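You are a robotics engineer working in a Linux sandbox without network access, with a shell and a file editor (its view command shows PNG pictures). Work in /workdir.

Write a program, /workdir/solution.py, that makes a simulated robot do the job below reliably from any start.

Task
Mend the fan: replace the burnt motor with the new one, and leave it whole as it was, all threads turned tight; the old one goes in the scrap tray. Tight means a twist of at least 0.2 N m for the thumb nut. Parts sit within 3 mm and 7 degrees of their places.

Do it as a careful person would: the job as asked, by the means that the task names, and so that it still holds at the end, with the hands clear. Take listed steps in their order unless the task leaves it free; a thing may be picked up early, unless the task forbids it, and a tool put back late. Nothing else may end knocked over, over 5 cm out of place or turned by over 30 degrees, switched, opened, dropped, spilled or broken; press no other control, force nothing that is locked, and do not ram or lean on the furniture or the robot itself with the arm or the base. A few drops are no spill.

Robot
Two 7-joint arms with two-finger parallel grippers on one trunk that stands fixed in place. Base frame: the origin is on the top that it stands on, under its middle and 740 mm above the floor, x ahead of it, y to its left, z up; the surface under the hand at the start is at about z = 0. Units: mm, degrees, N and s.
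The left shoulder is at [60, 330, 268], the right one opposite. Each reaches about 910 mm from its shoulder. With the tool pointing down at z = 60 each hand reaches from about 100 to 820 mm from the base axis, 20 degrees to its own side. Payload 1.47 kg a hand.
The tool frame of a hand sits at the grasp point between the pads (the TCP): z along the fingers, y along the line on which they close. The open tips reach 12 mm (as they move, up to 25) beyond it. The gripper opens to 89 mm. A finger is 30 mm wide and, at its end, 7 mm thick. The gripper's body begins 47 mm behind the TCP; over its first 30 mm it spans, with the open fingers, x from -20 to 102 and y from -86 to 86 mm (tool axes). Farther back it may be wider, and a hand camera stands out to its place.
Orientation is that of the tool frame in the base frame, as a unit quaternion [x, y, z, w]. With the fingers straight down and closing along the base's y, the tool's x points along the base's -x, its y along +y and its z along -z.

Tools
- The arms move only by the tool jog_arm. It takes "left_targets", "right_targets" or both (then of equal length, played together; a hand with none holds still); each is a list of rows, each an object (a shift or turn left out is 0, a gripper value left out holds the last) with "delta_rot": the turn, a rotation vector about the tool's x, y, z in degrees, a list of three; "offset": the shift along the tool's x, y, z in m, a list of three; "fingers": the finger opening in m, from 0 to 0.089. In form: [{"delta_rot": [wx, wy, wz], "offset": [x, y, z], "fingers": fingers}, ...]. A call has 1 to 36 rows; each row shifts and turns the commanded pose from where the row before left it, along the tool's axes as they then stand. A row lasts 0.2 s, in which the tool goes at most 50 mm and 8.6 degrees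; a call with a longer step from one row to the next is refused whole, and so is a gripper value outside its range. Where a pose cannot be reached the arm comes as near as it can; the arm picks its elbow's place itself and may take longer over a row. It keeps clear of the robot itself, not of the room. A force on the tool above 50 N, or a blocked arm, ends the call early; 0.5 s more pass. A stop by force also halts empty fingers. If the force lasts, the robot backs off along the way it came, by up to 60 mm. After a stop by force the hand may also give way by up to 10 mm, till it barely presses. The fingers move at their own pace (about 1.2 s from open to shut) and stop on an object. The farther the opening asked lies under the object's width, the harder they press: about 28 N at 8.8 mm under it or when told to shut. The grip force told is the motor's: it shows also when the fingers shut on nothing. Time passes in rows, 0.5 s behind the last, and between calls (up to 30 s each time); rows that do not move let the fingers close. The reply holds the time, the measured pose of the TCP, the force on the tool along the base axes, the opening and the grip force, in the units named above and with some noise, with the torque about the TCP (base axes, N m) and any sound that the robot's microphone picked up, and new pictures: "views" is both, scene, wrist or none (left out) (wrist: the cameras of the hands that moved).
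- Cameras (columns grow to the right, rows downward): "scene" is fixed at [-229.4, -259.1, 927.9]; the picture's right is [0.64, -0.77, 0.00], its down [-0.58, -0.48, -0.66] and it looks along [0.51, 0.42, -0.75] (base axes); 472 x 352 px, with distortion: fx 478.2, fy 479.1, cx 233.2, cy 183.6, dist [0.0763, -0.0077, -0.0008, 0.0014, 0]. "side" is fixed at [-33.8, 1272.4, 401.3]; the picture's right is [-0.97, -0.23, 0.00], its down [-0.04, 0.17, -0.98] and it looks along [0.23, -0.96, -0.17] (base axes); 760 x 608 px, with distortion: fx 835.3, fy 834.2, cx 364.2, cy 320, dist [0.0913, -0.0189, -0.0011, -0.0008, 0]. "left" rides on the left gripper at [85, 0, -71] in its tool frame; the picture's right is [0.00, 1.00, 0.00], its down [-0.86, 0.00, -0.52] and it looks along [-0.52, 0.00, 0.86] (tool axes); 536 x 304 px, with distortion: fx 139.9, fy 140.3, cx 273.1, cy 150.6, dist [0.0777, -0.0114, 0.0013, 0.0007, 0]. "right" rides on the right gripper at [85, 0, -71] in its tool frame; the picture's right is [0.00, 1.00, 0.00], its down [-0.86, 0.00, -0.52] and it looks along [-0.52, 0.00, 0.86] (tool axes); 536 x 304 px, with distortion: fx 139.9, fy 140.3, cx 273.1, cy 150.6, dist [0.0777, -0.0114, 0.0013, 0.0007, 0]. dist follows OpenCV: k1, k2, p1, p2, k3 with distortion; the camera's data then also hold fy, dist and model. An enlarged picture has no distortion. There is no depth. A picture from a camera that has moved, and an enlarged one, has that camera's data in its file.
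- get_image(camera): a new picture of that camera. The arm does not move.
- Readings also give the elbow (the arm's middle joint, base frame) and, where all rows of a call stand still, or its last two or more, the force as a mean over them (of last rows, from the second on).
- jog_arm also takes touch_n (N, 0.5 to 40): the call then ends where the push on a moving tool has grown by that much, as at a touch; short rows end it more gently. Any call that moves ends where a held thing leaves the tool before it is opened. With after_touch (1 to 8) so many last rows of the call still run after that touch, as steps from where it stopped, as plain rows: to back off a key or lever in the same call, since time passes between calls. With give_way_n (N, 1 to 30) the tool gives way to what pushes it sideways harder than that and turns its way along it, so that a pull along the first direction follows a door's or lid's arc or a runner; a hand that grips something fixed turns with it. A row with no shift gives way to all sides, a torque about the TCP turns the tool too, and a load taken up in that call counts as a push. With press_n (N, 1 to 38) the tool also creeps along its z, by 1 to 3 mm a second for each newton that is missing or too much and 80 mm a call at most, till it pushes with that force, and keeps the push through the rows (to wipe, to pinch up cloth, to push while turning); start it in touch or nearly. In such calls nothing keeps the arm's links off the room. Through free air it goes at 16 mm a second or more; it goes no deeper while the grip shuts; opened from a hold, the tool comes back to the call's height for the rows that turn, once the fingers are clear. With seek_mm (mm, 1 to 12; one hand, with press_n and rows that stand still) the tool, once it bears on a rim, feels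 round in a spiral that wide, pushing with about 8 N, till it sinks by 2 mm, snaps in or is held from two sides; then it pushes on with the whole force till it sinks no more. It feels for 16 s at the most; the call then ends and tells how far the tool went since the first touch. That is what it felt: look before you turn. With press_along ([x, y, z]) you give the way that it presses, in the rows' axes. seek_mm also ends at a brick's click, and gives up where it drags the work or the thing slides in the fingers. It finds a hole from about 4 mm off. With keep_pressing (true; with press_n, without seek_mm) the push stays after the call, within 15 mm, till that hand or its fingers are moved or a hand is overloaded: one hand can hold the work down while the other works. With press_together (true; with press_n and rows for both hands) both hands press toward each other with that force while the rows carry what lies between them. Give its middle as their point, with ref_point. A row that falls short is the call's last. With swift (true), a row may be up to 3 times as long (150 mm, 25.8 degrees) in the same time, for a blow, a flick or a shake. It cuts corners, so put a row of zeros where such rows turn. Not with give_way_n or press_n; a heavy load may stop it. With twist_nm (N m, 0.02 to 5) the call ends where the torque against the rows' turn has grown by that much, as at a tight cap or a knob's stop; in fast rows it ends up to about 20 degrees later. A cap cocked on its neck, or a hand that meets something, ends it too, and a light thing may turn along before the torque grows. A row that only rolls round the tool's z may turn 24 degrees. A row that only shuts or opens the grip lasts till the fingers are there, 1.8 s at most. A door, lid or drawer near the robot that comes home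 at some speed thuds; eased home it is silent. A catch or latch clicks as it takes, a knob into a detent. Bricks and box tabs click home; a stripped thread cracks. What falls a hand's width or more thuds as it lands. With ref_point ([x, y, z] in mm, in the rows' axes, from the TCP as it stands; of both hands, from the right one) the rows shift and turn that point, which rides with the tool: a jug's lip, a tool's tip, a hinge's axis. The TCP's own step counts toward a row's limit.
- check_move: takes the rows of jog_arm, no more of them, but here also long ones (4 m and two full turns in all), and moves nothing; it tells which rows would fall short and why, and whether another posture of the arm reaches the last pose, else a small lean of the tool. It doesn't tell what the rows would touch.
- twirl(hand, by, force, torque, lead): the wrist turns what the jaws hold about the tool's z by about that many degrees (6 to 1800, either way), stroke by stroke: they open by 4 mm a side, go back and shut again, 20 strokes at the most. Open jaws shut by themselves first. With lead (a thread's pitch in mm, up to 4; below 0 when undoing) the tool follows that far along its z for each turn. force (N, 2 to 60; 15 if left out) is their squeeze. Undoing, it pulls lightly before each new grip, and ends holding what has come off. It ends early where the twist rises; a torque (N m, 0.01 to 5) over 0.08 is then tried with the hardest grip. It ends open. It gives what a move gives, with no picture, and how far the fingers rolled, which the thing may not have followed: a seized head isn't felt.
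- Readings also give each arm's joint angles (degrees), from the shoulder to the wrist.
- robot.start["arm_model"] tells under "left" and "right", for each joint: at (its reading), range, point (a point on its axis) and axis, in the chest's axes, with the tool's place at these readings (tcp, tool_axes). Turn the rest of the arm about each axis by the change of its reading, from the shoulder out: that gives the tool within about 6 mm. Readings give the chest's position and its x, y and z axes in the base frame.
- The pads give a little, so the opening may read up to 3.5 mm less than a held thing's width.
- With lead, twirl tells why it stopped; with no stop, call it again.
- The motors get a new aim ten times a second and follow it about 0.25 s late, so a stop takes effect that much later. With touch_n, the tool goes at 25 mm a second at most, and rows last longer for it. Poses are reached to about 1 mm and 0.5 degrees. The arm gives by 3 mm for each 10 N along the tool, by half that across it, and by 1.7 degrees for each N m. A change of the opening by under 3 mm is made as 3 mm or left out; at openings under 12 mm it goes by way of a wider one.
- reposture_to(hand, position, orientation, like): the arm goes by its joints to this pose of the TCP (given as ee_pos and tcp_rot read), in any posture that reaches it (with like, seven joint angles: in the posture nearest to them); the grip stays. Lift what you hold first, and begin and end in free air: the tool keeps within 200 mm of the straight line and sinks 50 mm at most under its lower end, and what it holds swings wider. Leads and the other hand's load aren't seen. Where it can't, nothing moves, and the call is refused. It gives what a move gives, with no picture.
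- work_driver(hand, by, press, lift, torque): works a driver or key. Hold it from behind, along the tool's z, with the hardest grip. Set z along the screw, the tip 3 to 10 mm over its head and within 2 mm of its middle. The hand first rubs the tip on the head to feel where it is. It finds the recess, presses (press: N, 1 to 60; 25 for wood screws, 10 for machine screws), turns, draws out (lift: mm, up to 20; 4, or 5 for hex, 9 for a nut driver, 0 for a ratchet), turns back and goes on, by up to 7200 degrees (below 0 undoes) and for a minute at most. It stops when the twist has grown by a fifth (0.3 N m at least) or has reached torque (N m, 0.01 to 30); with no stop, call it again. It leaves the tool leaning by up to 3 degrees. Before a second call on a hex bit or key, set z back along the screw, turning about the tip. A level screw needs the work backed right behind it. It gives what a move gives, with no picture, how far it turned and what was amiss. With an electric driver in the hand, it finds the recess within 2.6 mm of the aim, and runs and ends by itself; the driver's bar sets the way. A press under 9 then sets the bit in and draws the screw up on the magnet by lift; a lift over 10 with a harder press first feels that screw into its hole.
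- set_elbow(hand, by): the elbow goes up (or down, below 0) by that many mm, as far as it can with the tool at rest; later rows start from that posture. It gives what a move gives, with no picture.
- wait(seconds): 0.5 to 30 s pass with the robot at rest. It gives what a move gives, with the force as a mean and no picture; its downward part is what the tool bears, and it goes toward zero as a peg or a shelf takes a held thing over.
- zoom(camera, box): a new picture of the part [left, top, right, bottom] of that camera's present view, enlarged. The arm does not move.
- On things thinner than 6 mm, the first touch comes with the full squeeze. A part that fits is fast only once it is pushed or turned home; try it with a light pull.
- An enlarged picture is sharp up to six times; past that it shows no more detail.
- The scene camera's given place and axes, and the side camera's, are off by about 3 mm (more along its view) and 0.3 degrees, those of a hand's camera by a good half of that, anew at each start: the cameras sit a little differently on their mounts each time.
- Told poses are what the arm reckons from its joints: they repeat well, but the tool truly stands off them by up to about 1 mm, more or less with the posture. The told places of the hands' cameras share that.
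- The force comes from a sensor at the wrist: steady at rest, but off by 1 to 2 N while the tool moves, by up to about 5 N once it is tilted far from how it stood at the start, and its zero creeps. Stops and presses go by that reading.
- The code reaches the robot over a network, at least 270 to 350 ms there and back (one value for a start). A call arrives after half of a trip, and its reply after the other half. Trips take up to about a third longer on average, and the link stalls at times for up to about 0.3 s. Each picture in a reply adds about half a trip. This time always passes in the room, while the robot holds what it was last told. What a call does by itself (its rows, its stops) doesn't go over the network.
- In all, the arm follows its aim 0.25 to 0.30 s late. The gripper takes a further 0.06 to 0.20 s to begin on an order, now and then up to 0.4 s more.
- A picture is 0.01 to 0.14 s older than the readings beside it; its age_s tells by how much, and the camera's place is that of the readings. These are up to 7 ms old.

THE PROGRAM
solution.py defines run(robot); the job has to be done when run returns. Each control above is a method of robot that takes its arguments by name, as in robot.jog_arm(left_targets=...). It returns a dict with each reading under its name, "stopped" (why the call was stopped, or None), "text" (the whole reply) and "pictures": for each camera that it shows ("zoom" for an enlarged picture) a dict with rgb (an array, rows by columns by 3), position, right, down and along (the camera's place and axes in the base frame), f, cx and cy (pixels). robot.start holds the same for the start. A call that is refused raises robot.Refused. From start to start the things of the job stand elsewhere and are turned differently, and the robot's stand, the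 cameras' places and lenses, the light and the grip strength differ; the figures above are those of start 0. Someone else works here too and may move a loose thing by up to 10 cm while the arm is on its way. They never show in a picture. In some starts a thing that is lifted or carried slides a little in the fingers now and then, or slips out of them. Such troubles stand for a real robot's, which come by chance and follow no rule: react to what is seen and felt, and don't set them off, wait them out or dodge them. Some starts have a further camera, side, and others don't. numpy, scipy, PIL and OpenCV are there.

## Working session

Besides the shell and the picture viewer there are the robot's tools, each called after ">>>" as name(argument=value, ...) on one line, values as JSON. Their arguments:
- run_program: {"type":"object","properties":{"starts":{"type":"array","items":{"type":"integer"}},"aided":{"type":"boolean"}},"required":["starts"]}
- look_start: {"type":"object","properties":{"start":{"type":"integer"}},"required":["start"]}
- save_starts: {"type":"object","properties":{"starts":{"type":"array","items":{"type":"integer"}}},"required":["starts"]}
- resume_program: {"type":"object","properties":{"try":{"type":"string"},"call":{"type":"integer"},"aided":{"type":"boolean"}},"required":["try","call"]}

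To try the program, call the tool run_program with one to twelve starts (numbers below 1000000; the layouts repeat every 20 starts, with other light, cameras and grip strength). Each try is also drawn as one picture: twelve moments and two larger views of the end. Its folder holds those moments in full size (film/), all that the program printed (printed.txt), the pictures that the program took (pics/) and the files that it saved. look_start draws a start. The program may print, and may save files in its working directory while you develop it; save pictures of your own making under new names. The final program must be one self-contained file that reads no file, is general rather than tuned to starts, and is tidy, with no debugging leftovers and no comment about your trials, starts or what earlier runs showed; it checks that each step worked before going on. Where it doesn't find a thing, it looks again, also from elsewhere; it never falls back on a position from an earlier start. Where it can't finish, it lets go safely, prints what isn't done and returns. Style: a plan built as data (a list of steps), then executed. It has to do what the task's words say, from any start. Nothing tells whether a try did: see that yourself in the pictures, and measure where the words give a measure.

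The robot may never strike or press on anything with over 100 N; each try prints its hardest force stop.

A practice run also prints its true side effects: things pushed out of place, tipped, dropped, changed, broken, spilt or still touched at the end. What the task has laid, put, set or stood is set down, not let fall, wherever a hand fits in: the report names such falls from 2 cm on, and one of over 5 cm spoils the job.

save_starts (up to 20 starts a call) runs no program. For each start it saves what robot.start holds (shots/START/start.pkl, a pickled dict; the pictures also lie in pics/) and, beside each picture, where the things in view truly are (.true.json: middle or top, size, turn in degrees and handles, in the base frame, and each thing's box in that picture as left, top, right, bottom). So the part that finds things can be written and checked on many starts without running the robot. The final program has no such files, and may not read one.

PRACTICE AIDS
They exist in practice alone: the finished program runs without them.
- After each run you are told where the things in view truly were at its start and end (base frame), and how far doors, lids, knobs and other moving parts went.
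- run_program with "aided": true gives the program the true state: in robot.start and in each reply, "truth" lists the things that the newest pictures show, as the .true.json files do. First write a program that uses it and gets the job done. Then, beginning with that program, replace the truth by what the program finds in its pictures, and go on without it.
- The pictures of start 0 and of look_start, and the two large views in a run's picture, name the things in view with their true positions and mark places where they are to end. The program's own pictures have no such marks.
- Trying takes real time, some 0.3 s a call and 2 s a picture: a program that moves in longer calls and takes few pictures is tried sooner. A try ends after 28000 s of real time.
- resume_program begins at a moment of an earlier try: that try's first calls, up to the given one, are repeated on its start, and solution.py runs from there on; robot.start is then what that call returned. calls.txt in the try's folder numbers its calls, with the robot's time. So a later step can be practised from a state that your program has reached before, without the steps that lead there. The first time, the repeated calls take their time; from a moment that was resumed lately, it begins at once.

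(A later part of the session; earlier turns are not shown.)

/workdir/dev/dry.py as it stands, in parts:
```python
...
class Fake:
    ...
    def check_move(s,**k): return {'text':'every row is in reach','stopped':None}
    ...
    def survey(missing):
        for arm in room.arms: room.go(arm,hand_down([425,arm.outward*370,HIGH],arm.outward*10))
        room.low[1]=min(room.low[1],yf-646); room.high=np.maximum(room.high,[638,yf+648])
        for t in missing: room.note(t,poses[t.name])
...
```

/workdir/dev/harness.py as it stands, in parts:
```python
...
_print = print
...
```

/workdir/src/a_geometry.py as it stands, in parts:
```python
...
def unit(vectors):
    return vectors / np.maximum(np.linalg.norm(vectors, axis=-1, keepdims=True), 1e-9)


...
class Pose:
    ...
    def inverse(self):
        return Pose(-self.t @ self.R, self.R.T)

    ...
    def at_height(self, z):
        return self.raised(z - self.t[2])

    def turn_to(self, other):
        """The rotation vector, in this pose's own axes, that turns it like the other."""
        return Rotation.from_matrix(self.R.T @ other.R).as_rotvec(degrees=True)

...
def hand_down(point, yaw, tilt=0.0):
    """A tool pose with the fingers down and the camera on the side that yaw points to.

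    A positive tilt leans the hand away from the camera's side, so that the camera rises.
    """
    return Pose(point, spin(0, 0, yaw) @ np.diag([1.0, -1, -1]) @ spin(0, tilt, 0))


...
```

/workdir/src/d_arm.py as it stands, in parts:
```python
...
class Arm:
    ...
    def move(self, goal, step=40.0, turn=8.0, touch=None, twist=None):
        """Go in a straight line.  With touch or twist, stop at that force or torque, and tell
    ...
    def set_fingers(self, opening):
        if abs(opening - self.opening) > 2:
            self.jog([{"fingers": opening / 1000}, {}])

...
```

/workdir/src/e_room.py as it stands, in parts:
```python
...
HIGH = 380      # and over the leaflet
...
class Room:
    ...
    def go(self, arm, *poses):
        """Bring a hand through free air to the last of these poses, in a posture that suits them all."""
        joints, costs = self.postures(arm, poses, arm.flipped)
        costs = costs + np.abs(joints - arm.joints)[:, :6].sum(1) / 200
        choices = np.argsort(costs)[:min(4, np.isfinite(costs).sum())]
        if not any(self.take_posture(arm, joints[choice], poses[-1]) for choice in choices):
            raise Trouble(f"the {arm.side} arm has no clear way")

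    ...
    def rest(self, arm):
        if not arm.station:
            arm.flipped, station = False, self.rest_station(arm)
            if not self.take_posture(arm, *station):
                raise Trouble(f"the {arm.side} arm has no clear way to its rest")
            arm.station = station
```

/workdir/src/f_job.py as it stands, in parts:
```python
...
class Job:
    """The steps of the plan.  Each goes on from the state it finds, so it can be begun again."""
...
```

```bash
cd /workdir; cat dev/dry.py; cat dev/dryall.sh; cat dev/x6.py; cat dev/exp.sh; cat dev/base.py; cat dev/at.py; cat lg.sh; ls dev runs; nproc
```

```text
import os; os.environ['OMP_NUM_THREADS']=os.environ['OPENBLAS_NUM_THREADS']='1'
exec(open('/workdir/dev/base.py').read())
V=int(os.environ.get('V',0)); JIT=int(os.environ.get('JIT',0))
class Fake:
    class Refused(Exception): pass
    def __init__(s,n):
        s.start=start_of(n); s.n=n; s.t=0; s.log=[]
    def reply(s,arm,j,pose,stopped=None,**kw):
        lim=np.minimum(j-arm.limits[:,0],arm.limits[:,1]-j).min()
        if lim<0: s.log.append(f'LIMIT {arm.side} {j.round()}')
        r={arm.side+'_joint angles':j,arm.side+'_ee_pos':pose.t,arm.side+'_tcp_rot':Rotation.from_matrix(pose.R).as_quat(),'stopped':stopped,'text':'heard'}
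        r.update({arm.side+'_'+k:v for k,v in kw.items()}); return r
    def arm(s,side): return s.job.arms[side=='right']
    def reposture_to(s,hand,position,orientation,like):
        a=s.arm(hand); p=Pose(position,Rotation.from_quat(orientation).as_matrix()); j,ok=a.solve(np.array([like]),p); s.t+=3
        if V>1: print('     swing',hand,p.t.round(),j[0].round())
        return s.reply(a,j[0],p)
    def check_move(s,**k): return {'text':'every row is in reach','stopped':None}
    def twirl(s,hand,by,**k):
        a=s.arm(hand); s.t+=165
        if by<0: return s.reply(a,a.joints,a.pose,'come off',grip_width=24.8,gripper_force=28)
        return s.reply(a,a.joints,a.pose.raised(-8),'twist',grip_width=37,gripper_force=0)
    def jog_arm(s,left_targets=None,right_targets=None,touch_n=None,twist_nm=None):
        a=s.arm('left' if left_targets else 'right'); p=a.pose; j=a.joints[None]; kw={}; stopped=None; s.t+=.8
        for row in left_targets or right_targets:
            s.t+=.2
            q=p*Pose(np.array(row.get('offset',[0,0,0]))*1000,spin(*row.get('delta_rot',[0,0,0])))
            if 'fingers' in row:
                w=row['fingers']*1000; part=s.part
                if w<20 and part is not None and a.pose.t[2]<150 and a.pose.lean>155: kw=dict(grip_width=part.handling.width,gripper_force=28)
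                else: kw=dict(grip_width=w,gripper_force=0)
            if twist_nm and s.step=='screw_on' and s.part.turns>5.8 and abs(a.pose.turn_to(q)[2])>30: stopped='twist'
            if touch_n:
                if a.load and q.t[2]<p.t[2]:
                    c=q*a.grip; seat=s.job.room.seat(a.load)
                    z=seat.t[2]+{NUT:6,GUARD:5}.get(a.load.shape,0) if np.linalg.norm((c.t-seat.t)[:2])<5 else 4 if a.load.name=='burnt motor' else 0
                    if c.t[2]<z: stopped='as much as was asked'
                elif a.load and s.step=='snap_on' and np.linalg.norm((q*a.grip).t-s.job.room.seat(a.load).t)<9: stopped='as much as was asked'
                elif a.way_back and min(q([15,0,24])[2],q([-15,0,24])[2])<6: stopped='as much as was asked'
            if stopped: break
            j=j+np.eye(7)[6]*row.get('delta_rot',[0,0,0])[2]*-a.outward
            p=q; j,ok=a.solve(j,p)
            if not ok[0]: s.log.append('UNREACHED')
        kw['ft_torque']=[0,0,.3*(kw.get('grip_width',a.opening)<30)]
        return s.reply(a,j[0],p,stopped,**kw)
Arm.push=lambda s,*a,**k: True
LAY=[(110,321,282,-164,503,170),(160,194,308,-5,427,118),(10,26,137,157,394,52),(-40,230,105,-1,481,-110),(110,351,236,178,511,83),(160,189,411,-147,436,35),(-40,176,150,-78,510,-62),(60,270,242,0,474,20),(10,228,210,-152,462,13),(60,323,91,-40,518,110),(60,251,367,78,459,63),(60,184,297,63,425,45),(60,311,303,70,472,20),(60,212,359,145,471,82),(-140,72,138,-161,435,-94),(60,245,206,-64,473,-67),(110,295,269,-140,518,142),(10,193,243,66,437,-81),(10,59,213,-141,493,-66),(-40,144,159,-75,398,3)]
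def setup(n):
    T=truth_of(n%20); P={'truth':list(T.values())}
    yf,mx,my,ma,lx,ly=LAY[n%20]
    poses={'frame':upright(180,yf),'leaflet':truth_pose(P,'leaflet'),'new motor':upright(mx,my,0,ma+90)*Pose([-14,0,0])}
    poses['tray']=upright(240,yf-360)
    if JIT:
        rng=np.random.default_rng(n+1000*JIT)
        for _ in range(200):
            a=rng.uniform(0,6.3); p=upright(*(poses['new motor'].t[:2]+rng.uniform(30,100)*np.array([np.cos(a),np.sin(a)])),0,rng.uniform(0,360))
            if p.t[0]>0 and gap([(NEW_MOTOR,p)],[(FRAME,poses['frame']),(LEAFLET,poses['leaflet']),(MAST,Pose()),(COLUMNS,Pose())],40)>=30: poses['new motor']=p; break
    return poses,yf
def dry(n):
    poses,yf=setup(n); robot=Fake(n); job=Job(robot); robot.job=job; room=job.room; F=job.finder
    def survey(missing):
        for arm in room.arms: room.go(arm,hand_down([425,arm.outward*370,HIGH],arm.outward*10))
        room.low[1]=min(room.low[1],yf-646); room.high=np.maximum(room.high,[638,yf+648])
        for t in missing: room.note(t,poses[t.name])
    F.survey=survey; F.check=lambda *a: None; F.check_grip=lambda a: None; F.sits=lambda *a: True
    class C:
        lookup=Chart.lookup; low=np.array([-100,-800]); cell=3; grid=np.stack(np.meshgrid(np.arange(-100,700,3.),np.arange(-800,900,3.),indexing='ij'),-1)
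        def layer(s,*a):
            g=s.grid; m=((g[...,0]>-65)&(g[...,0]<625)&(g[...,1]>yf-640)&(g[...,1]<yf+655)).astype(np.uint8)
            for sh,p in [(job.things[k].shape,p) for k,p in poses.items()]+[(MAST,Pose())]:
                cv2.fillConvexPoly(m,cv2.convexHull(np.int32((p(sh.points)[:,:2]-[-100,-800])/3)[:,::-1].copy()),0)
            for y in (-330,330): cv2.circle(m,((y+800)//3,160//3),25,0,-1)
            return m
    F.chart=C(); F.watch=lambda a: None
    global fit,calibrate
    fit=lambda v,sh,g,*a,**k:(g,.9); calibrate=lambda v,sh,p:(np.zeros(6),p); Arm.look=lambda *a,**k:None
    out=[]; t0=time.time(); bh=room.best_hold
    def best_hold(part):
        a,w,fl=bh(part); out.append(f'hold:{a.side[0]}{"F"*fl}({w[0].t[0]:.0f},{w[0].t[1]:.0f},{np.degrees(np.arctan2(w[0].R[1,0],w[0].R[0,0])):.0f},{180-w[0].lean:.0f})'); return a,w,fl
    room.best_hold=best_hold
    for step,*names in PLAN:
        robot.step=step.__name__; robot.part=job.things[names[0]] if names and job.things[names[0]].handling else None
        t1=time.time()
        try: job.carry_out(step,names)
        except Trouble as e: out.append(f'FAIL {step.__name__} {names} {e}'); break
        if robot.part and job.working and step is not Job.note_yaw:
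            a=job.working[0]; p=robot.part
            out.append(f"{p.name.split()[0][:4]}:{a.side[0]}{'F' if a.flipped else ''}"+(f"({p.pose.t[0]:.0f},{p.pose.t[1]:.0f})" if p.place!='fan' else ''))
        if V: print('  ',step.__name__,names,out[-1:],round(time.time()-t1,1))
    print(n,f'yf={yf:.0f} motor={poses["new motor"].t[:2].round()} sim={robot.t:.0f} cpu={time.time()-t0:.0f}',' '.join(out),sorted(set(robot.log))[:4],flush=True)
if __name__=='__main__':
    for n in map(int,sys.argv[1:]): dry(n)
(timeout 1500 python dev/dry.py 0 1 2 3 4 5 6 7 8 9 > /tmp/a.txt 2>&1 &  timeout 1500 python dev/dry.py 10 11 12 13 14 15 16 17 18 19 > /tmp/b.txt 2>&1; wait); cat /tmp/a.txt /tmp/b.txt | uniq -c
import re
def run(robot):
    job = Job(robot); _S["job"] = job; L, R = job.arms; room = job.room
    for a in job.arms: a.move(a.aim.at_height(HIGH))
    job.finder.survey([job.things[k] for k in ("leaflet", "frame")])
    room.rest(L)
    room.go(R, hand_down([260, 400, 260], 0))
    def probe(a, d, bearing, yaw, tilt, opening, cy):
        xy = np.array([60, cy]) + d * np.array([np.cos(np.radians(bearing)), np.sin(np.radians(bearing))])
        goal = hand_down([*xy, 20], bearing + yaw, tilt); out = xy + 60 * unit(xy - [60, cy])
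        rows, at = [], a.aim
        for p in (hand_down([*out, 200], bearing + yaw, tilt), goal.at_height(150), goal):
            rows.append({"offset": (at.inverse(p.t) / 1000).tolist(), "delta_rot": at.turn_to(p).tolist(), "fingers": opening / 1000}); at = p
        t = robot.check_move(**{a.side + "_targets": rows})["text"]
        m = re.findall(r"row (\d): (.*?); short by ([\d.]+) mm", t)
        return "   ok   " if "fall short" not in t else " ".join(f"{r}{'B' if 'body' in w else 'A' if 'other arm' in w else 'S' if 'itself' in w else '?'}{float(s):.0f}" for r, w, s in m).center(8) or t[:100]
    for opening in (58, 16):
        R.set_fingers(opening)
        for bearing in (29, -20):
            for yaw, tilt in ((-90, 0), (0, 0), (0, -20), (180, 20), (180, 35), (-90, 20)):
                _print(f"open {opening} bearing {bearing} yaw {yaw} tilt {tilt}:", "|".join(probe(R, d, bearing, yaw, tilt, opening, 330) for d in (95, 110, 125, 140, 155, 170, 185)))
#!/bin/bash
# usage: exp.sh FILE  -> solution.py = sources + arm model + FILE
cd /workdir
cat src/[a-f]_*.py > solution.py
python - >> solution.py <<'PY'
import pickle
s=pickle.load(open('/workdir/shots/0/start.pkl','rb'))
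import json,numpy as np
print("false = False; _MODEL =", json.dumps(s['arm_model'],default=lambda a:np.asarray(a).tolist()))
print("_LENS =", json.dumps({k:{n:np.asarray(v).tolist() for n,v in s['pictures'][k].items() if n!='rgb'} for k in ('left','right')}))
print("_TOOLS =", json.dumps({k:[np.asarray(s[k+'_ee_pos']).tolist(),np.asarray(s[k+'_tcp_rot']).tolist()] for k in ('left','right')}))
print('''
def resumed_job(robot):
    r = robot.wait(seconds=0.5)
    robot.start.update({k: v for k, v in r.items() if k != "pictures"}); robot.start["arm_model"] = _MODEL
    robot.start["pictures"] = {k: robot.get_image(camera=k)["pictures"][k] for k in ("left", "right")}
    return Job(robot)
''')
PY
cat dev/harness.py $1 >> solution.py
python -c "compile(open('solution.py').read(),'s','exec')"
import pickle, sys, glob, time, json, os
for f in sorted(glob.glob('/workdir/src/[a-f]_*.py')): exec(compile(open(f).read(), f, 'exec'))
np.set_printoptions(precision=2, suppress=True, linewidth=200)
_src=open('/workdir/dev/dims.py').read()
exec(_src[_src.index('def L(n)'):])
def start_of(s): return pickle.load(open(f'/workdir/shots/{s}/start.pkl','rb'))
def truth_of(s):
    out={}
    for f in glob.glob(f'/workdir/shots/{s}/pics/*.true.json'):
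        d=json.load(open(f))
        for t in (d if isinstance(d,list) else d['things']): out.setdefault(t['name'],t)
    return out
def pics_of(run):
    """call number -> picture dict"""
    run='/workdir/runs/'+run
    calls=[int(l.split()[0]) for l in open(run+'/calls.txt') if l.split()[-1] in('zoom','get_image')]
    files=sorted((f for f in glob.glob(run+'/pics/*.png') if not os.path.basename(f).startswith('000')),key=lambda f:int(os.path.basename(f).split('_')[0]))
    if int(os.path.basename(run)[:3])<=24:
        for k in [int(l.split(']')[0][3:]) for l in open(run+'/log.txt') if 'REFUSED' in l]: calls=[c+(c>=k) for c in calls]
    if len(calls)!=len(files): print('pictures',len(calls),len(files))
    return dict(zip(calls,files))
def pic(f):
    d=json.load(open(f[:-4]+'.json')); d['rgb']=cv2.imread(f)[:,:,::-1]; return d
def fits_of(run):
    P=pics_of(run); out=[]
    for r in pickle.load(open(f'/workdir/runs/{run}/fits.pkl','rb')):
        if r['who']=='calibrate' or r['n'] not in P: continue
        r['file']=P[r['n']]; r['run']=run; out.append(r)
    return out
def load_fit(r):
    v=View(pic(r['file']),fingers=[(gripper(round(2*o)) if 0 else gripper(round(r.get('opening',0))),Pose(t,R)) for o,t,R in r['fingers']]); v.camera=Pose(*r['camera']); v.eye=v.camera.t
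    return v,globals()[r['shape']],Pose(*r['guess']),Pose(*r['pose']),[(globals()[s],Pose(t,R)) for s,t,R in r['others'] if s]
exec(open('/workdir/dev/base.py').read())
import re
def job_at(run,call,robot=None):
    s=int(run.split('start')[1])%20
    class R:
        class Refused(Exception): pass
        start=start_of(s)
    job=Job(robot or R()); rd=job.arms[0].link.readings
    for l in open(f'/workdir/runs/{run}/log.txt'):
        m=re.match(r'\s+\[(\d+)\] t=\d+ (.) .*p=\[(.*?)\].* w=(\S+) g=(\S+) j=\[(.*?)\]',l)
        if m and int(m[1])<=call:
            a=job.arms[m[2]=='r']; j=np.array(m[6].split(),float); p=a.tool_poses(j[None])[0]
            rd.update({a.side+'_joint angles':j,a.side+'_ee_pos':np.array(m[3].split(),float),a.side+'_tcp_rot':Rotation.from_matrix(p.R).as_quat(),a.side+'_grip_width':float(m[4]),a.side+'_gripper_force':float(m[5])})
    f=[f for f in sorted(glob.glob(f'/workdir/runs/{run}/state_*.pkl')) if int(f[-8:-4])<=call][-1]; st=pickle.load(open(f,'rb'))
    for k,(p,seat,place,tight) in st['things'].items():
        t=job.things[k]; t.pose=p and Pose(*p); t.seat=seat and Pose(*seat); t.place=place
    job.room.low,job.room.high=st['low'],st['high']
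    for a,m in zip(job.arms,st['mounts']): a.mount=m; a.aim=a.pose; a.resting=a.pose.t[2]>370; a.station=a.joints,a.pose; a.rest_posture=a.joints
    return job
#!/bin/bash
# usage: lg.sh RUN FROMCALL TOCALL [width]
awk -v a=$2 -v b=$3 '{ if (match($0,/^  \[[0-9]+\]/)) n=substr($0,4,RLENGTH-4)+0; if (n>=a && n<=b) print }' /workdir/runs/$1/log.txt | sed -e 's/  */ /g' -e 's/\[ /[/g' -e 's/ \]/]/g' -e "s/{'touch_n': /{T/" -e 's/ tilt 0$//' -e 's/stopped in row \([0-9]*\) ([a-z]* hand):/@\1/' | cut -c1-${4:-200}
dev:
at.py
base.py
d1.py
d2.py
d3.py
dims.py
dry.py
dryall.sh
e1.py
e10.py
e11.py
e12.py
e13.py
e2.py
e3.py
e4.py
e5.py
e6.py
e7.py
e8.py
e9.py
exp.sh
harness.py
hold0.py
kin0.py
lib0.py
model16.py
ortho.py
p1.py
pm.py
refit.py
sk.py
sk2.py
slips.py
src_021
sub.py
t1.py
t10.py
t11.py
t2.py
t20.py
t3.py
t4.py
t5.py
t6.py
t7.py
t8.py
t9.py
x1.py
x2.py
x3.py
x4.py
x5.py
x6.py
xlib.py

runs:
002_start19
003_start19
004_start16
005_start16
006_start0
007_start16
008_start16
009_start16
010_start16
011_start16
012_start16
013_start16
014_start16
015_start16
016_start16
017_start16
018_start14
018_start18
018_start2
018_start5
019_start0
019_start1
019_start14
019_start16
019_start17
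019_start19
019_start2
019_start5
020_start0
020_start14
021_start0
021_start1
021_start14
021_start16
021_start17
021_start18
021_start19
021_start2
021_start5
021_start9
022_start14
023_start14
024_start14
025_start18
026_start18
027_start18
029_start0
029_start1
029_start11
029_start13
029_start14
029_start18
029_start19
029_start2
029_start3
029_start5
029_start7
029_start9
030_start3
031_start5
2
```

```bash
cd /workdir; cat dev/slips.py; python dev/slips.py 029 | cut -c1-260; python dev/slips.py 021 | cut -c1-260; python dev/slips.py 019 | cut -c1-260
```

```text
import re,sys,glob
for f in sorted(glob.glob(f'runs/{sys.argv[1]}_start*/log.txt')):
    step=''; last={}; n=0; held={}
    out=[]
    for l in open(f):
        if l.startswith('=='): step=l[3:].split(' call')[0]
        m=re.match(r'\s+\[(\d+)\] t=(\d+) (\w) (\S+) (.*?)p=\[(.*?)\].* w=([\d.]+) g=([\d.]+)',l)
        if not m: continue
        c,t,s,what,opt,p,w,g=m.groups(); w=float(w); g=float(g)
        if '[0.0]' in opt: held[s]=(w,int(t),p) if w>5 else None; continue
        if re.search(r'\[0\.\d+\]',opt): held[s]=None; continue
        if held.get(s) and (g<22 or abs(w-held[s][0])>1.5 or 'thud' in l):
            out.append(f"   {step} [{c}] {what} dt={int(t)-held[s][1]} p={' '.join(p.split())} from {' '.join(held[s][2].split())} w={held[s][0]}->{w} g={g} {'thud' if 'thud' in l else ''}")
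            held[s]=(w,)+held[s][1:] if w>3 else None
    print(f, c); print('\n'.join(out[:14]))
runs/029_start0/log.txt 862
   put_in ['grommet'] [401] jog_34 dt=18 p=182. 112. 65. from 299.7 -114.9 27.2 w=13.5->24.7 g=27.9 
runs/029_start1/log.txt 381

runs/029_start11/log.txt 516

runs/029_start13/log.txt 428

runs/029_start14/log.txt 910
   take_off ['grommet'] [329] jog_21 dt=5 p=181. -140.5 114.9 from 181. -140.7 64.9 w=24.8->24.8 g=11.2 
   put_in ['grommet'] [423] jog_34 dt=23 p=179.6 -141.2 65.5 from 214.8 -281.4 27.5 w=14.0->24.8 g=27.6 
runs/029_start18/log.txt 572
   scrap ['burnt motor'] [359] jog_5 dt=2 p=203.2 6.5 53.3 from 203.5 6.9 42.6 w=45.9->45.9 g=1.0 
runs/029_start19/log.txt 488
   put_in ['grommet'] [426] jog_34 dt=17 p=178.3 -40.6 71.2 from 236.6 107.5 27.6 w=13.6->24.8 g=27.9 
   screw_on ['first nut'] [480] jog_9 dt=5 p=152.8 -184.1 205.4 from 153.3 -184.4 30.6 w=24.0->0.0 g=14.9 thud
runs/029_start2/log.txt 637
   unscrew ['second nut'] [286] jog_15 dt=3 p=179.6 65.8 100.1 from 179.4 65.2 88.9 w=24.9->0.0 g=17.4 
   put_in ['grommet'] [460] jog_34 dt=17 p=178.7 11.2 70.4 from 257.2 -194.7 27.2 w=13.7->24.9 g=28.0 
runs/029_start3/log.txt 819
   put_in ['grommet'] [423] jog_34 dt=22 p=177.8 -39.1 69.7 from 445.9 280. 27. w=14.4->24.2 g=27.8 
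runs/029_start5/log.txt 438

runs/029_start7/log.txt 506
   unscrew ['first nut'] [181] jog_5 dt=7 p=179.7 8.7 205.5 from 179.9 8.7 89.1 w=24.5->23.5 g=0.6 thud
   unscrew ['first nut'] [189] jog_1 dt=12 p=179.8 8.6 205.2 from 179.9 8.7 89.1 w=23.5->0.0 g=22.5 
   put_in ['grommet'] [472] jog_9 dt=5 p=506.9 319.7 205. from 507.8 320. 27.2 w=13.7->15.1 g=16.7 
   put_in ['grommet'] [478] jog_34 dt=18 p=180.6 63.5 78.4 from 507.8 320. 27.2 w=15.1->18.5 g=27.9 
   put_in ['grommet'] [503] jog_2 dt=84 p=182.5 62.9 77.4 from 507.8 320. 27.2 w=18.5->4.1 g=25.6 
runs/029_start9/log.txt 807
   put_in ['grommet'] [410] jog_34 dt=20 p=179.2 68.8 65.3 from 362.3 -34.3 27.3 w=14.0->24.7 g=27.9 
runs/021_start0/log.txt 507

runs/021_start1/log.txt 65

runs/021_start14/log.txt 116

runs/021_start16/log.txt 453

runs/021_start17/log.txt 563

runs/021_start18/log.txt 245

runs/021_start19/log.txt 124

runs/021_start2/log.txt 236

runs/021_start5/log.txt 60

runs/021_start9/log.txt 640

runs/019_start0/log.txt 4

runs/019_start1/log.txt 4

runs/019_start14/log.txt 4

runs/019_start16/log.txt 4

runs/019_start17/log.txt 4

runs/019_start19/log.txt 4

runs/019_start2/log.txt 4

runs/019_start5/log.txt 4
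```

```bash
cd /workdir; ./lg.sh 029_start7 172 190 230; echo; ./lg.sh 029_start19 474 486 230; echo;  ./lg.sh 029_start2 280 294 230
```

```text
 [172] t=360 l jog_8 p=[179.4 8.2 82.9] y-148 l0.2 F=[0.1 0.1 -0.1] T=0.00 w=36.7 g=0.1 j=[82 -9 -13 154 -4 35 -76] 
 [173] t=362 l jog_2 [0.0] p=[180. 8.3 82.9] y-148 l0.2 F=[0.4 0.1 0.] T=0.00 w=24.7 g=28.4 j=[82 -9 -13 154 -4 35 -76] 
 [174] t=367 l jog_23 {'twist_nm': 0.15} p=[180.2 8.2 82.9] y28 l0.0 F=[0.2 0.2 0.] T=0.00 w=24.7 g=28.3 j=[65 -9 4 154 1 35 97] 
 [175] t=369 l jog_2 [0.0368] p=[180.2 8.2 82.8] y28 l0.1 F=[0.2 0.2 -0.1] T=0.00 w=36.5 g=0.2 j=[66 -9 4 154 1 35 97] 
 [176] t=370 l jog_4 p=[180.1 8.2 82.8] y-60 l0.2 F=[0.1 0.1 0.] T=0.00 w=36.5 g=0.1 j=[71 -9 -2 154 -1 35 10] 
 [177] t=372 l jog_1 p=[179.9 8.6 89.4] y-60 l0.1 F=[0. 0.3 -0.3] T=0.00 w=36.5 g=0.1 j=[71 -10 -2 154 -1 36 10] 
 [178] t=374 l jog_2 [0.0] p=[179.9 8.7 89.1] y-60 l0.3 F=[-0.1 0.2 -0.3] T=-0.01 w=24.5 g=28.4 j=[71 -10 -2 154 -1 36 10] 
 [179] t=377 l jog_15 {T4} p=[180. 8.6 102.9] y-60 l0.3 F=[0.2 0.2 -0.6] T=0.01 w=24.5 g=27.0 j=[71 -12 -1 153 -1 39 10] 
 [180] t=379 l jog_5 {T12} p=[179.8 8.7 115.4] y-60 l0.3 F=[0. -0.1 -0.5] T=0.00 w=24.5 g=27.6 j=[71 -14 -1 152 -1 42 10] 
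 [181] t=381 l jog_5 p=[179.7 8.7 205.5] y-60 l0.2 F=[0.1 0.2 -0.3] T=0.00 w=23.5 g=0.6 j=[73 -23 -3 144 -2 60 11] heard: thud
!! Beginning a step again: the first nut slipped out of the fingers
 fit confirm #182 frame s=0.86 like=0.81 [179.8 62.4 -0.] y0.1 d=[-0.1 0. 0.] [0. -0. 0.1] ERR [-0.2 0.4 -0.] 0.1
 fit sits #183 first nut s=0.18 like=0.00 [179.3 7.5 51.9] y0.1 d=[-0.6 -0.9 -0.] [0. -0. -0.] ERR [13.3 -37.5 0.9] 0.1 tilt 176
 fit sits #183 first nut s=0.14 like=0.00 [178.2 8. 59.8] y0.1 d=[-1.7 -0.4 2.8] [-0.2 -0.1 0.] ERR [12.2 -37. 8.8] 0.1 tilt 176
 fit confirm #184 first nut s=0.16 like=0.00 [179.7 18.9 0.] y0.1 d=[-0. 10.2 0.] [0. 0. 0.] ERR [13.7 -26.1 -51.] 0.1 tilt 176
 search ['NUT'] [(0.27, [164.0, 161.0], 0), (0.27, [178.0, 159.0], 0), (0.19, [152.0, 157.0], 0)]
 fit confirm #186 second nut s=0.00 like=0.36 [163.7 160.7 0.] y-0.0 d=[0. 0. 0.] [0. 0. 0.] ERR [-16.3 44.7 -52.] 0.0
 fit confirm #187 second nut s=0.00 like=0.23 [177.7 158.7 0.] y-0.0 d=[0. 0. 0.] [0. 0. 0.] ERR [-2.3 42.7 -52.] 0.0
 fit confirm #188 second nut s=0.00 like=0.21 [151.7 156.7 0.] y-0.0 d=[0. 0. 0.] [0. 0. 0.] ERR [-28.3 40.7 -52.] 0.0
 [189] t=386 l jog_1 p=[179.8 8.6 205.2] y-60 l0.2 F=[0.1 0.2 -0.3] T=0.01 w=0.0 g=22.5 j=[73 -23 -3 144 -2 60 11] @1 the held thing left the tool 
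!! Beginning a step again: the left arm was stopped: @1 the held thing left the tool; the commanded pose is now the measured one
== unscrew ['second nut'] call 189 real 624 cpu 11
 [190] t=388 l repo p=[179.9 8.3 379.6] y-60 l0.3 F=[0.2 -0.1 -0.3] T=0.00 w=0.0 g=22.5 j=[71 -25 -1 116 -1 89 10] 

 [475] t=956 l jog_2 p=[153.5 -184.2 57.1] y-60 l0.1 F=[0.5 0.4 -0.3] T=0.02 w=36.5 g=0.1 j=[77 24 3 116 -2 40 21] 
 [476] t=958 l jog_7 {T6} p=[153.3 -184.4 30.4] y-60 l0.1 F=[0.3 0.8 -0.3] T=0.03 w=36.5 g=0.0 j=[77 27 3 116 -2 37 22] 
 [477] t=960 l jog_1 p=[153.3 -184.5 30.7] y-60 l0.2 F=[0.4 0.9 -0.3] T=0.03 w=36.5 g=0.0 j=[77 27 3 116 -2 37 22] 
 [478] t=961 l jog_2 [0.0] p=[153.3 -184.4 30.6] y-60 l0.1 F=[0.3 1. -0.3] T=0.03 w=24.0 g=27.6 j=[77 27 3 116 -2 37 22] 
 [479] t=963 l jog_5 {T12} p=[153.3 -184.3 43.] y-60 l0.2 F=[0.2 0.9 -1.1] T=0.03 w=24.0 g=28.1 j=[77 25 3 116 -2 38 22] 
 [480] t=966 l jog_9 p=[152.8 -184.1 205.4] y-60 l0.2 F=[-0.1 0.5 -0.3] T=0.02 w=0.0 g=14.9 j=[75 11 5 107 -1 62 21] @9 the held thing left the tool heard: thud
!! Beginning a step again: the first nut slipped out of the fingers
 fit confirm #481 frame s=0.89 like=0.70 [178.1 -38. -0.] y-0.6 d=[0.2 -0.5 0.] [-0. 0. -0.] ERR [1.1 0. -0.] 0.4
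 fit sits #482 first nut s=0.21 like=0.00 [176.2 -93.7 51.7] y-0.6 d=[-1.3 -1.8 -0.3] [0.1 -0. -0.] ERR [-39.8 90.3 51.7] 0.4
 fit sits #482 first nut s=0.26 like=0.00 [174.4 -94. 48.1] y-0.6 l5.2 d=[-3.2 -2.1 -8.9] [-0.3 5.2 0.] ERR [-41.6 90. 48.1] 0.4
 fit confirm #483 first nut s=0.01 like=0.00 [146.7 -183.7 0.] y0.1 d=[-6.1 0.4 0.] [0. 0. 0.] ERR [-69.3 0.3 0.] 0.1
 search ['NUT'] [(0.95, [37.0, -226.0], 0), (0.92, [217.0, -184.0], 0), (0.39, [29.0, -216.0], 0)]
 fit confirm #485 first nut s=0.87 like=0.88 [36. -224.7 0.] y-0.0 d=[-0.8 1.4 0.] [0. 0. 0.] ERR [4. -0.7 0.] 0.0 tilt 180
!! Beginning a step again: the first nut has been moved
!! Beginning a step again: no hand can get at the first nut
!! Beginning a step again: no hand can get at the first nut
!! Beginning a step again: no hand can get at the first nut
!! Beginning a step again: no hand can get at the first nut
!! Giving up: no hand can get at the first nut
 [486] t=972 l repo p=[152.1 -184.2 380.8] y-60 l0.3 F=[0.2 0.6 -0.7] T=0.02 w=0.0 g=20.2 j=[74 10 7 79 -1 90 21] 

 [280] t=628 r jog_2 [0.0] p=[179.6 65.4 82.9] y-28 l0.2 F=[0.2 -1. 0.2] T=-0.01 w=24.3 g=27.8 j=[43 4 30 140 -4 37 104] 
 [281] t=633 r jog_23 {'twist_nm': 0.15} p=[179.5 65.8 83.] y148 l0.3 F=[0.8 0.3 0.4] T=0.00 w=24.3 g=28.0 j=[33 4 40 140 -4 37 -72] 
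 [282] t=635 r jog_2 [0.0368] p=[179.5 65.8 82.9] y148 l0.2 F=[0.7 0.3 0.2] T=0.00 w=37.2 g=0.0 j=[33 4 40 140 -4 37 -72] 
 [283] t=637 r jog_5 p=[179.3 65.8 82.6] y60 l0.2 F=[0.8 0.4 -0.1] T=0.00 w=37.2 g=0.0 j=[38 4 35 140 -4 37 16] 
 [284] t=638 r jog_1 p=[179.3 65.2 89.2] y60 l0.1 F=[0.8 0.2 0.] T=0.00 w=37.2 g=0.2 j=[38 3 35 140 -3 38 15] 
 [285] t=640 r jog_2 [0.0] p=[179.4 65.2 88.9] y60 l0.1 F=[0.9 0.3 0.1] T=-0.01 w=24.9 g=27.9 j=[38 3 35 140 -3 38 15] 
 [286] t=643 r jog_15 {T4} p=[179.6 65.8 100.1] y60 l0.0 F=[0.8 0.4 0.3] T=0.00 w=0.0 g=17.4 j=[38 1 35 139 -1 40 14] @13 the held thing left the tool 
!! Beginning a step again: the second nut slipped out of the fingers
 [287] t=645 r jog_2 [0.014] p=[179.7 65.9 100.2] y60 l0.1 F=[0.7 0.2 0.] T=0.00 w=14.1 g=0.0 j=[38 1 35 139 -1 40 14] 
 [288] t=647 r jog_5 {T12} p=[179.7 65.6 111.9] y60 l0.1 F=[0.9 0.1 -0.1] T=0.00 w=14.1 g=0.0 j=[38 0 35 138 0 42 13] 
 [289] t=649 r jog_5 p=[179. 65.5 205.3] y60 l0.1 F=[0.8 0.3 0.1] T=0.00 w=14.1 g=0.0 j=[38 -11 33 131 7 59 7] 
 fit confirm #290 frame s=0.91 like=0.78 [179.7 12.6 -0.1] y0.1 d=[0.1 1.1 0.] [-0. -0. -0.] ERR [-0.3 0.6 -0.1] 0.1
 fit sits #291 second nut s=0.78 like=0.00 [178.4 65. 52.2] y0.1 d=[-1.2 -1.6 0.3] [0. -0. -0.] ERR [-1.6 -1. -5.8] 0.1
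 fit sits #291 second nut s=0.98 like=0.00 [180.6 67.5 60.2] y0.1 l1.2 d=[1. 1. 3.3] [0.3 -1.1 0.] ERR [0.6 1.5 2.2] 0.1
 fit confirm #292 second nut s=0.24 like=0.01 [179.8 56.7 0.] y0.1 d=[0.2 -9.1 0.] [0. 0. 0.] ERR [-0.2 -9.3 -58.] 0.1
 search ['NUT'] [(0.21, [170.0, 46.0], 0), (0.09, [162.0, 36.0], 0), (0.06, [158.0, 50.0], 0)]
 [294] t=653 r jog_1 p=[179.1 65.5 204.9] y60 l0.1 F=[0.9 0.3 0.] T=-0.01 w=14.1 g=0.0 j=[38 -11 33 131 7 59 7] 
```

```bash
cd /workdir; cat > dev/x6.py <<'EOF'
import re
def run(robot):
    job = Job(robot); _S["job"] = job; L, R = job.arms; room = job.room
    for a in job.arms: a.move(a.aim.at_height(HIGH))
    job.finder.survey([job.things[k] for k in ("leaflet", "frame")])
    room.rest(L)
    def stage(yaw):
        for dy in (0, 30, -30, 60, -60, 90, -90):
            with suppress(Trouble):
                return room.go(R, hand_down([330, 200, 380], yaw + dy))
    def probe(a, d, bearing, yaw, tilt, opening, cy, z=30):
        xy = np.array([60, cy]) + d * np.array([np.cos(np.radians(bearing)), np.sin(np.radians(bearing))])
        goal = hand_down([*xy, z], bearing + yaw, tilt); out = xy + 90 * unit(xy - [60, cy])
        rows, at = [], a.aim
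        for p in (hand_down([*out, 200], bearing + yaw, tilt), hand_down([*out, z], bearing + yaw, tilt), goal):
            rows.append({"offset": (at.inverse(p.t) / 1000).tolist(), "delta_rot": at.turn_to(p).tolist(), "fingers": opening / 1000}); at = p
        t = robot.check_move(**{a.side + "_targets": rows})["text"]
        m = re.findall(r"row (\d): (.*?); short by ([\d.]+) mm", t)
        return "   ok   " if "fall short" not in t else " ".join(f"{r}{'B' if 'body' in w else 'A' if 'other arm' in w else 'S' if 'itself' in w else '?'}{float(s):.0f}" for r, w, s in m).center(8) or t[:100]
    for bearing in (-60, -20, 29):
        for yaw, tilt in ((-90, 0), (90, 0), (0, 0), (0, -20), (0, -35), (180, 20), (180, 35), (-90, 20), (90, -20)):
            stage(bearing + yaw)
            for opening in (58, 16):
                R.set_fingers(opening)
                _print(f"open {opening} bearing {bearing} yaw {yaw} tilt {tilt}:".ljust(40), "|".join(probe(R, d, bearing, yaw, tilt, opening, 330) for d in (70, 110, 140, 170)))
EOF
bash dev/exp.sh dev/x6.py
```

```text
(no output)
```

>>> run_program(starts=[5], aided=true)

```text
start 5: the program ran to its end; ended at 277 s after 309 calls; force stops 0; side effects: none; picture: runs/032_start5/film.png
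truly, at the start (base frame, mm): new motor middle [189.0, 411.0, 41.0], turned -147.0 degrees; grommet middle [180.0, 160.0, 45.0], turned -90.0 degrees; motor bridge middle [180.0, 160.0, 46.0], turned -90.0 degrees; fan wheel middle [181.0, 159.0, 86.0], turned -90.0 degrees; thumb nut middle [180.0, 214.0, 60.0], turned -90.0 degrees; thumb nut middle [180.0, 106.0, 60.0], turned -90.0 degrees; fan guard middle [180.0, 160.0, 112.0], turned -90.0 degrees; burnt motor middle [194.0, 160.0, 47.0], turned -90.0 degrees; scrap top [240.0, -200.0, 4.0], turned -90.0 degrees; leaflet middle [436.0, 35.0, 133.0], turned -91.0 degrees; fan frame middle [180.0, 160.0, 53.0], turned -90.0 degrees; scrap tray middle [240.0, -200.0, 18.0], turned -90.0 degrees
truly, at the end (base frame, mm): new motor middle [189.0, 411.0, 41.0], turned -147.0 degrees; grommet middle [180.0, 160.0, 45.0], turned -90.0 degrees; motor bridge middle [180.0, 160.0, 46.0], turned -90.0 degrees; fan wheel middle [181.0, 159.0, 86.0], turned -90.0 degrees; thumb nut middle [180.0, 214.0, 60.0], turned -90.0 degrees; thumb nut middle [180.0, 106.0, 60.0], turned -90.0 degrees; fan guard middle [180.0, 160.0, 112.0], turned -90.0 degrees; burnt motor middle [194.0, 160.0, 47.0], turned -90.0 degrees; scrap top [240.0, -200.0, 4.0], turned -90.0 degrees; leaflet middle [436.0, 35.0, 133.0], turned -91.0 degrees; fan frame middle [180.0, 160.0, 53.0], turned -90.0 degrees
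  3B75  |  3B34  |  3B4   |   ok   
open 58 bearing -20 yaw 0 tilt 0:          3B58  |  3B17  |   ok   |   ok   
open 16 bearing -20 yaw 0 tilt 0:          3B58  |  3B17  |   ok   |   ok   
open 58 bearing -20 yaw 0 tilt -20:        3B25  |   ok   |   ok   |   ok   
open 16 bearing -20 yaw 0 tilt -20:        3B28  |   ok   |   ok   |   ok   
open 58 bearing -20 yaw 0 tilt -35:        3B25  |   ok   |   ok   |   ok   
open 16 bearing -20 yaw 0 tilt -35:        3B30  |   ok   |   ok   |   ok   
open 58 bearing -20 yaw 180 tilt 20:       3B75  |  3B34  |  3B4   |   ok   
open 16 bearing -20 yaw 180 tilt 20:       3B75  |  3B34  |  3B4   |   ok   
open 58 bearing -20 yaw 180 tilt 35:       3B44  |   ok   |   ok   |   ok   
open 16 bearing -20 yaw 180 tilt 35:       3B44  |   ok   |   ok   |   ok   
open 58 bearing -20 yaw -90 tilt 20:       1?52  |  1?40  |  1?36  |  1?34  
open 16 bearing -20 yaw -90 tilt 20:       1?52  |  1?40  |  1?36  |  1?34  
open 58 bearing -20 yaw 90 tilt -20:       1?44  |  1?39  |  1?36  |  1?41  
open 16 bearing -20 yaw 90 tilt -20:       1?44  |  1?39  |  1?36  |  1?41  
open 58 bearing 29 yaw -90 tilt 0:        1?142  | 1?195  | 1?221  | 1?246  
open 16 bearing 29 yaw -90 tilt 0:        1?142  | 1?195  | 1?221  | 1?246  
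open 58 bearing 29 yaw 90 tilt 0:         1?142  | 1?195  | 1?221  | 1?246  
open 16 bearing 29 yaw 90 tilt 0:         1?142  | 1?195  | 1?221  | 1?246  
open 58 bearing 29 yaw 0 tilt 0:          1?142  | 1?195  | 1?221  | 1?246  
open 16 bearing 29 yaw 0 tilt 0:          1?142  | 1?195  | 1?221  | 1?246  
open 58 bearing 29 yaw 0 tilt -20:        1?235  | 1?251  | 1?264  | 1?276  
open 16 bearing 29 yaw 0 tilt -20:        1?235  | 1?251  | 1?264  | 1?276  
open 58 bearing 29 yaw 0 tilt -35:        1?261  | 1?268  | 1?276  | 1?286  
open 16 bearing 29 yaw 0 tilt -35:        1?261  | 1?268  | 1?276  | 1?286  
open 58 bearing 29 yaw 180 tilt 20:       1?235  | 1?251  | 1?264  | 1?276  
open 16 bearing 29 yaw 180 tilt 20:       1?235  | 1?251  | 1?264  | 1?276  
open 58 bearing 29 yaw 180 tilt 35:       1?259  | 1?268  | 1?276  | 1?286  
open 16 bearing 29 yaw 180 tilt 35:       1?259  | 1?268  | 1?276  | 1?286  
open 58 bearing 29 yaw -90 tilt 20:       1?225  | 1?244  | 1?254  | 1?270  
open 16 bearing 29 yaw -90 tilt 20:       1?225  | 1?244  | 1?254  | 1?270  
open 58 bearing 29 yaw 90 tilt -20:       1?225  | 1?243  | 1?254  | 1?270  
open 16 bearing 29 yaw 90 tilt -20:       1?225  | 1?243  | 1?254  | 1?270
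```

```bash
cd /workdir; cat runs/032_start5/printed.txt | head -40; grep -n "repo" runs/032_start5/log.txt | tail -5 | cut -c1-220; grep -n "check_move" runs/032_start5/log.txt | sed -n '1p;150p' | cut -c1-700
```

```text
open 58 bearing -60 yaw -90 tilt 0:        3B83  |  3B42  |  3B13  |   ok   
open 16 bearing -60 yaw -90 tilt 0:        3B66  |  3B25  |   ok   |   ok   
open 58 bearing -60 yaw 90 tilt 0:         3B83  |  3B42  |  3B13  |   ok   
open 16 bearing -60 yaw 90 tilt 0:         3B66  |  3B25  |   ok   |   ok   
open 58 bearing -60 yaw 0 tilt 0:          3B51  |  3A10  |   ok   |   ok   
open 16 bearing -60 yaw 0 tilt 0:          3B51  |  3A10  |   ok   |   ok   
open 58 bearing -60 yaw 0 tilt -20:        3B20  |   ok   |   ok   |   ok   
open 16 bearing -60 yaw 0 tilt -20:        3B21  |   ok   |   ok   |   ok   
open 58 bearing -60 yaw 0 tilt -35:        3B21  |   ok   |   ok   |   ok   
open 16 bearing -60 yaw 0 tilt -35:        3B22  |   ok   |   ok   |   ok   
open 58 bearing -60 yaw 180 tilt 20:       3B68  |  3B28  |   ok   |   ok   
open 16 bearing -60 yaw 180 tilt 20:       3B68  |  3B28  |   ok   |   ok   
open 58 bearing -60 yaw 180 tilt 35:       3B37  |   ok   |   ok   |   ok   
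open 16 bearing -60 yaw 180 tilt 35:       3B37  |   ok   |   ok   |   ok   
open 58 bearing -60 yaw -90 tilt 20:       3B83  |  3B44  |  3B13  |   ok   
open 16 bearing -60 yaw -90 tilt 20:       3B66  |  3B27  |   ok   |   ok   
open 58 bearing -60 yaw 90 tilt -20:       3B83  |  3B44  |  3B13  |   ok   
open 16 bearing -60 yaw 90 tilt -20:       3B66  |  3B27  |   ok   |   ok   
open 58 bearing -20 yaw -90 tilt 0:        3B90  |  3B51  |  3B20  |   ok   
open 16 bearing -20 yaw -90 tilt 0:        3B75  |  3B34  |  3B4   |   ok   
open 58 bearing -20 yaw 90 tilt 0:         3B90  |  3B51  |  3B21  |   ok   
open 16 bearing -20 yaw 90 tilt 0:         3B75  |  3B34  |  3B4   |   ok   
open 58 bearing -20 yaw 0 tilt 0:          3B58  |  3B17  |   ok   |   ok   
open 16 bearing -20 yaw 0 tilt 0:          3B58  |  3B17  |   ok   |   ok   
open 58 bearing -20 yaw 0 tilt -20:        3B25  |   ok   |   ok   |   ok   
open 16 bearing -20 yaw 0 tilt -20:        3B28  |   ok   |   ok   |   ok   
open 58 bearing -20 yaw 0 tilt -35:        3B25  |   ok   |   ok   |   ok   
open 16 bearing -20 yaw 0 tilt -35:        3B30  |   ok   |   ok   |   ok   
open 58 bearing -20 yaw 180 tilt 20:       3B75  |  3B34  |  3B4   |   ok   
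open 16 bearing -20 yaw 180 tilt 20:       3B75  |  3B34  |  3B4   |   ok   
open 58 bearing -20 yaw 180 tilt 35:       3B44  |   ok   |   ok   |   ok   
open 16 bearing -20 yaw 180 tilt 35:       3B44  |   ok   |   ok   |   ok   
open 58 bearing -20 yaw -90 tilt 20:       1?52  |  1?40  |  1?36  |  1?34  
open 16 bearing -20 yaw -90 tilt 20:       1?52  |  1?40  |  1?36  |  1?34  
open 58 bearing -20 yaw 90 tilt -20:       1?44  |  1?39  |  1?36  |  1?41  
open 16 bearing -20 yaw 90 tilt -20:       1?44  |  1?39  |  1?36  |  1?41  
open 58 bearing 29 yaw -90 tilt 0:        1?142  | 1?195  | 1?221  | 1?246  
open 16 bearing 29 yaw -90 tilt 0:        1?142  | 1?195  | 1?221  | 1?246  
open 58 bearing 29 yaw 90 tilt 0:         1?142  | 1?195  | 1?221  | 1?246  
open 16 bearing 29 yaw 90 tilt 0:         1?142  | 1?195  | 1?221  | 1?246  
79:  [79] t=228 r repo  p=[330.2 199.9 379.7] y29 l0.1 F=[-0.4 -0.2  0.5] T=-0.01 w=15.5 g=0.1 j=[ 64  30  -3  50   2 100  33]  
82:  [82] t=239 r repo {'LIKE': [63, 31, 0, 50, 0, 100, -146]} p=[330.  200.1 380. ] y-151 l0.1 F=[-0.6 -0.1  0.2] T=-0.01 w=16.0 g=0.1 j=[  60   30    5   50   -3   99 -145]  
85:  [85] t=247 r repo {'LIKE': [63, 31, 0, 50, 0, 100, -146]} p=[330.  200.2 379.8] y-151 l0.1 F=[-0.8 -0.2  0.3] T=0.00 w=16.0 g=0.1 j=[  60   30    5   50   -3   99 -145]  
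88:  [88] t=259 r repo  p=[329.5 200.2 380.1] y-61 l0.3 F=[-0.5  0.1  0. ] T=-0.01 w=16.8 g=0.1 j=[ 64  30  -2  51   1  99 123]  
91:  [91] t=270 r repo  p=[330.4 199.9 379.8] y119 l0.0 F=[-0.6 -0.2  0. ] T=-0.01 w=16.0 g=0.0 j=[ 61  30   3  50  -2 100 -55]  
```

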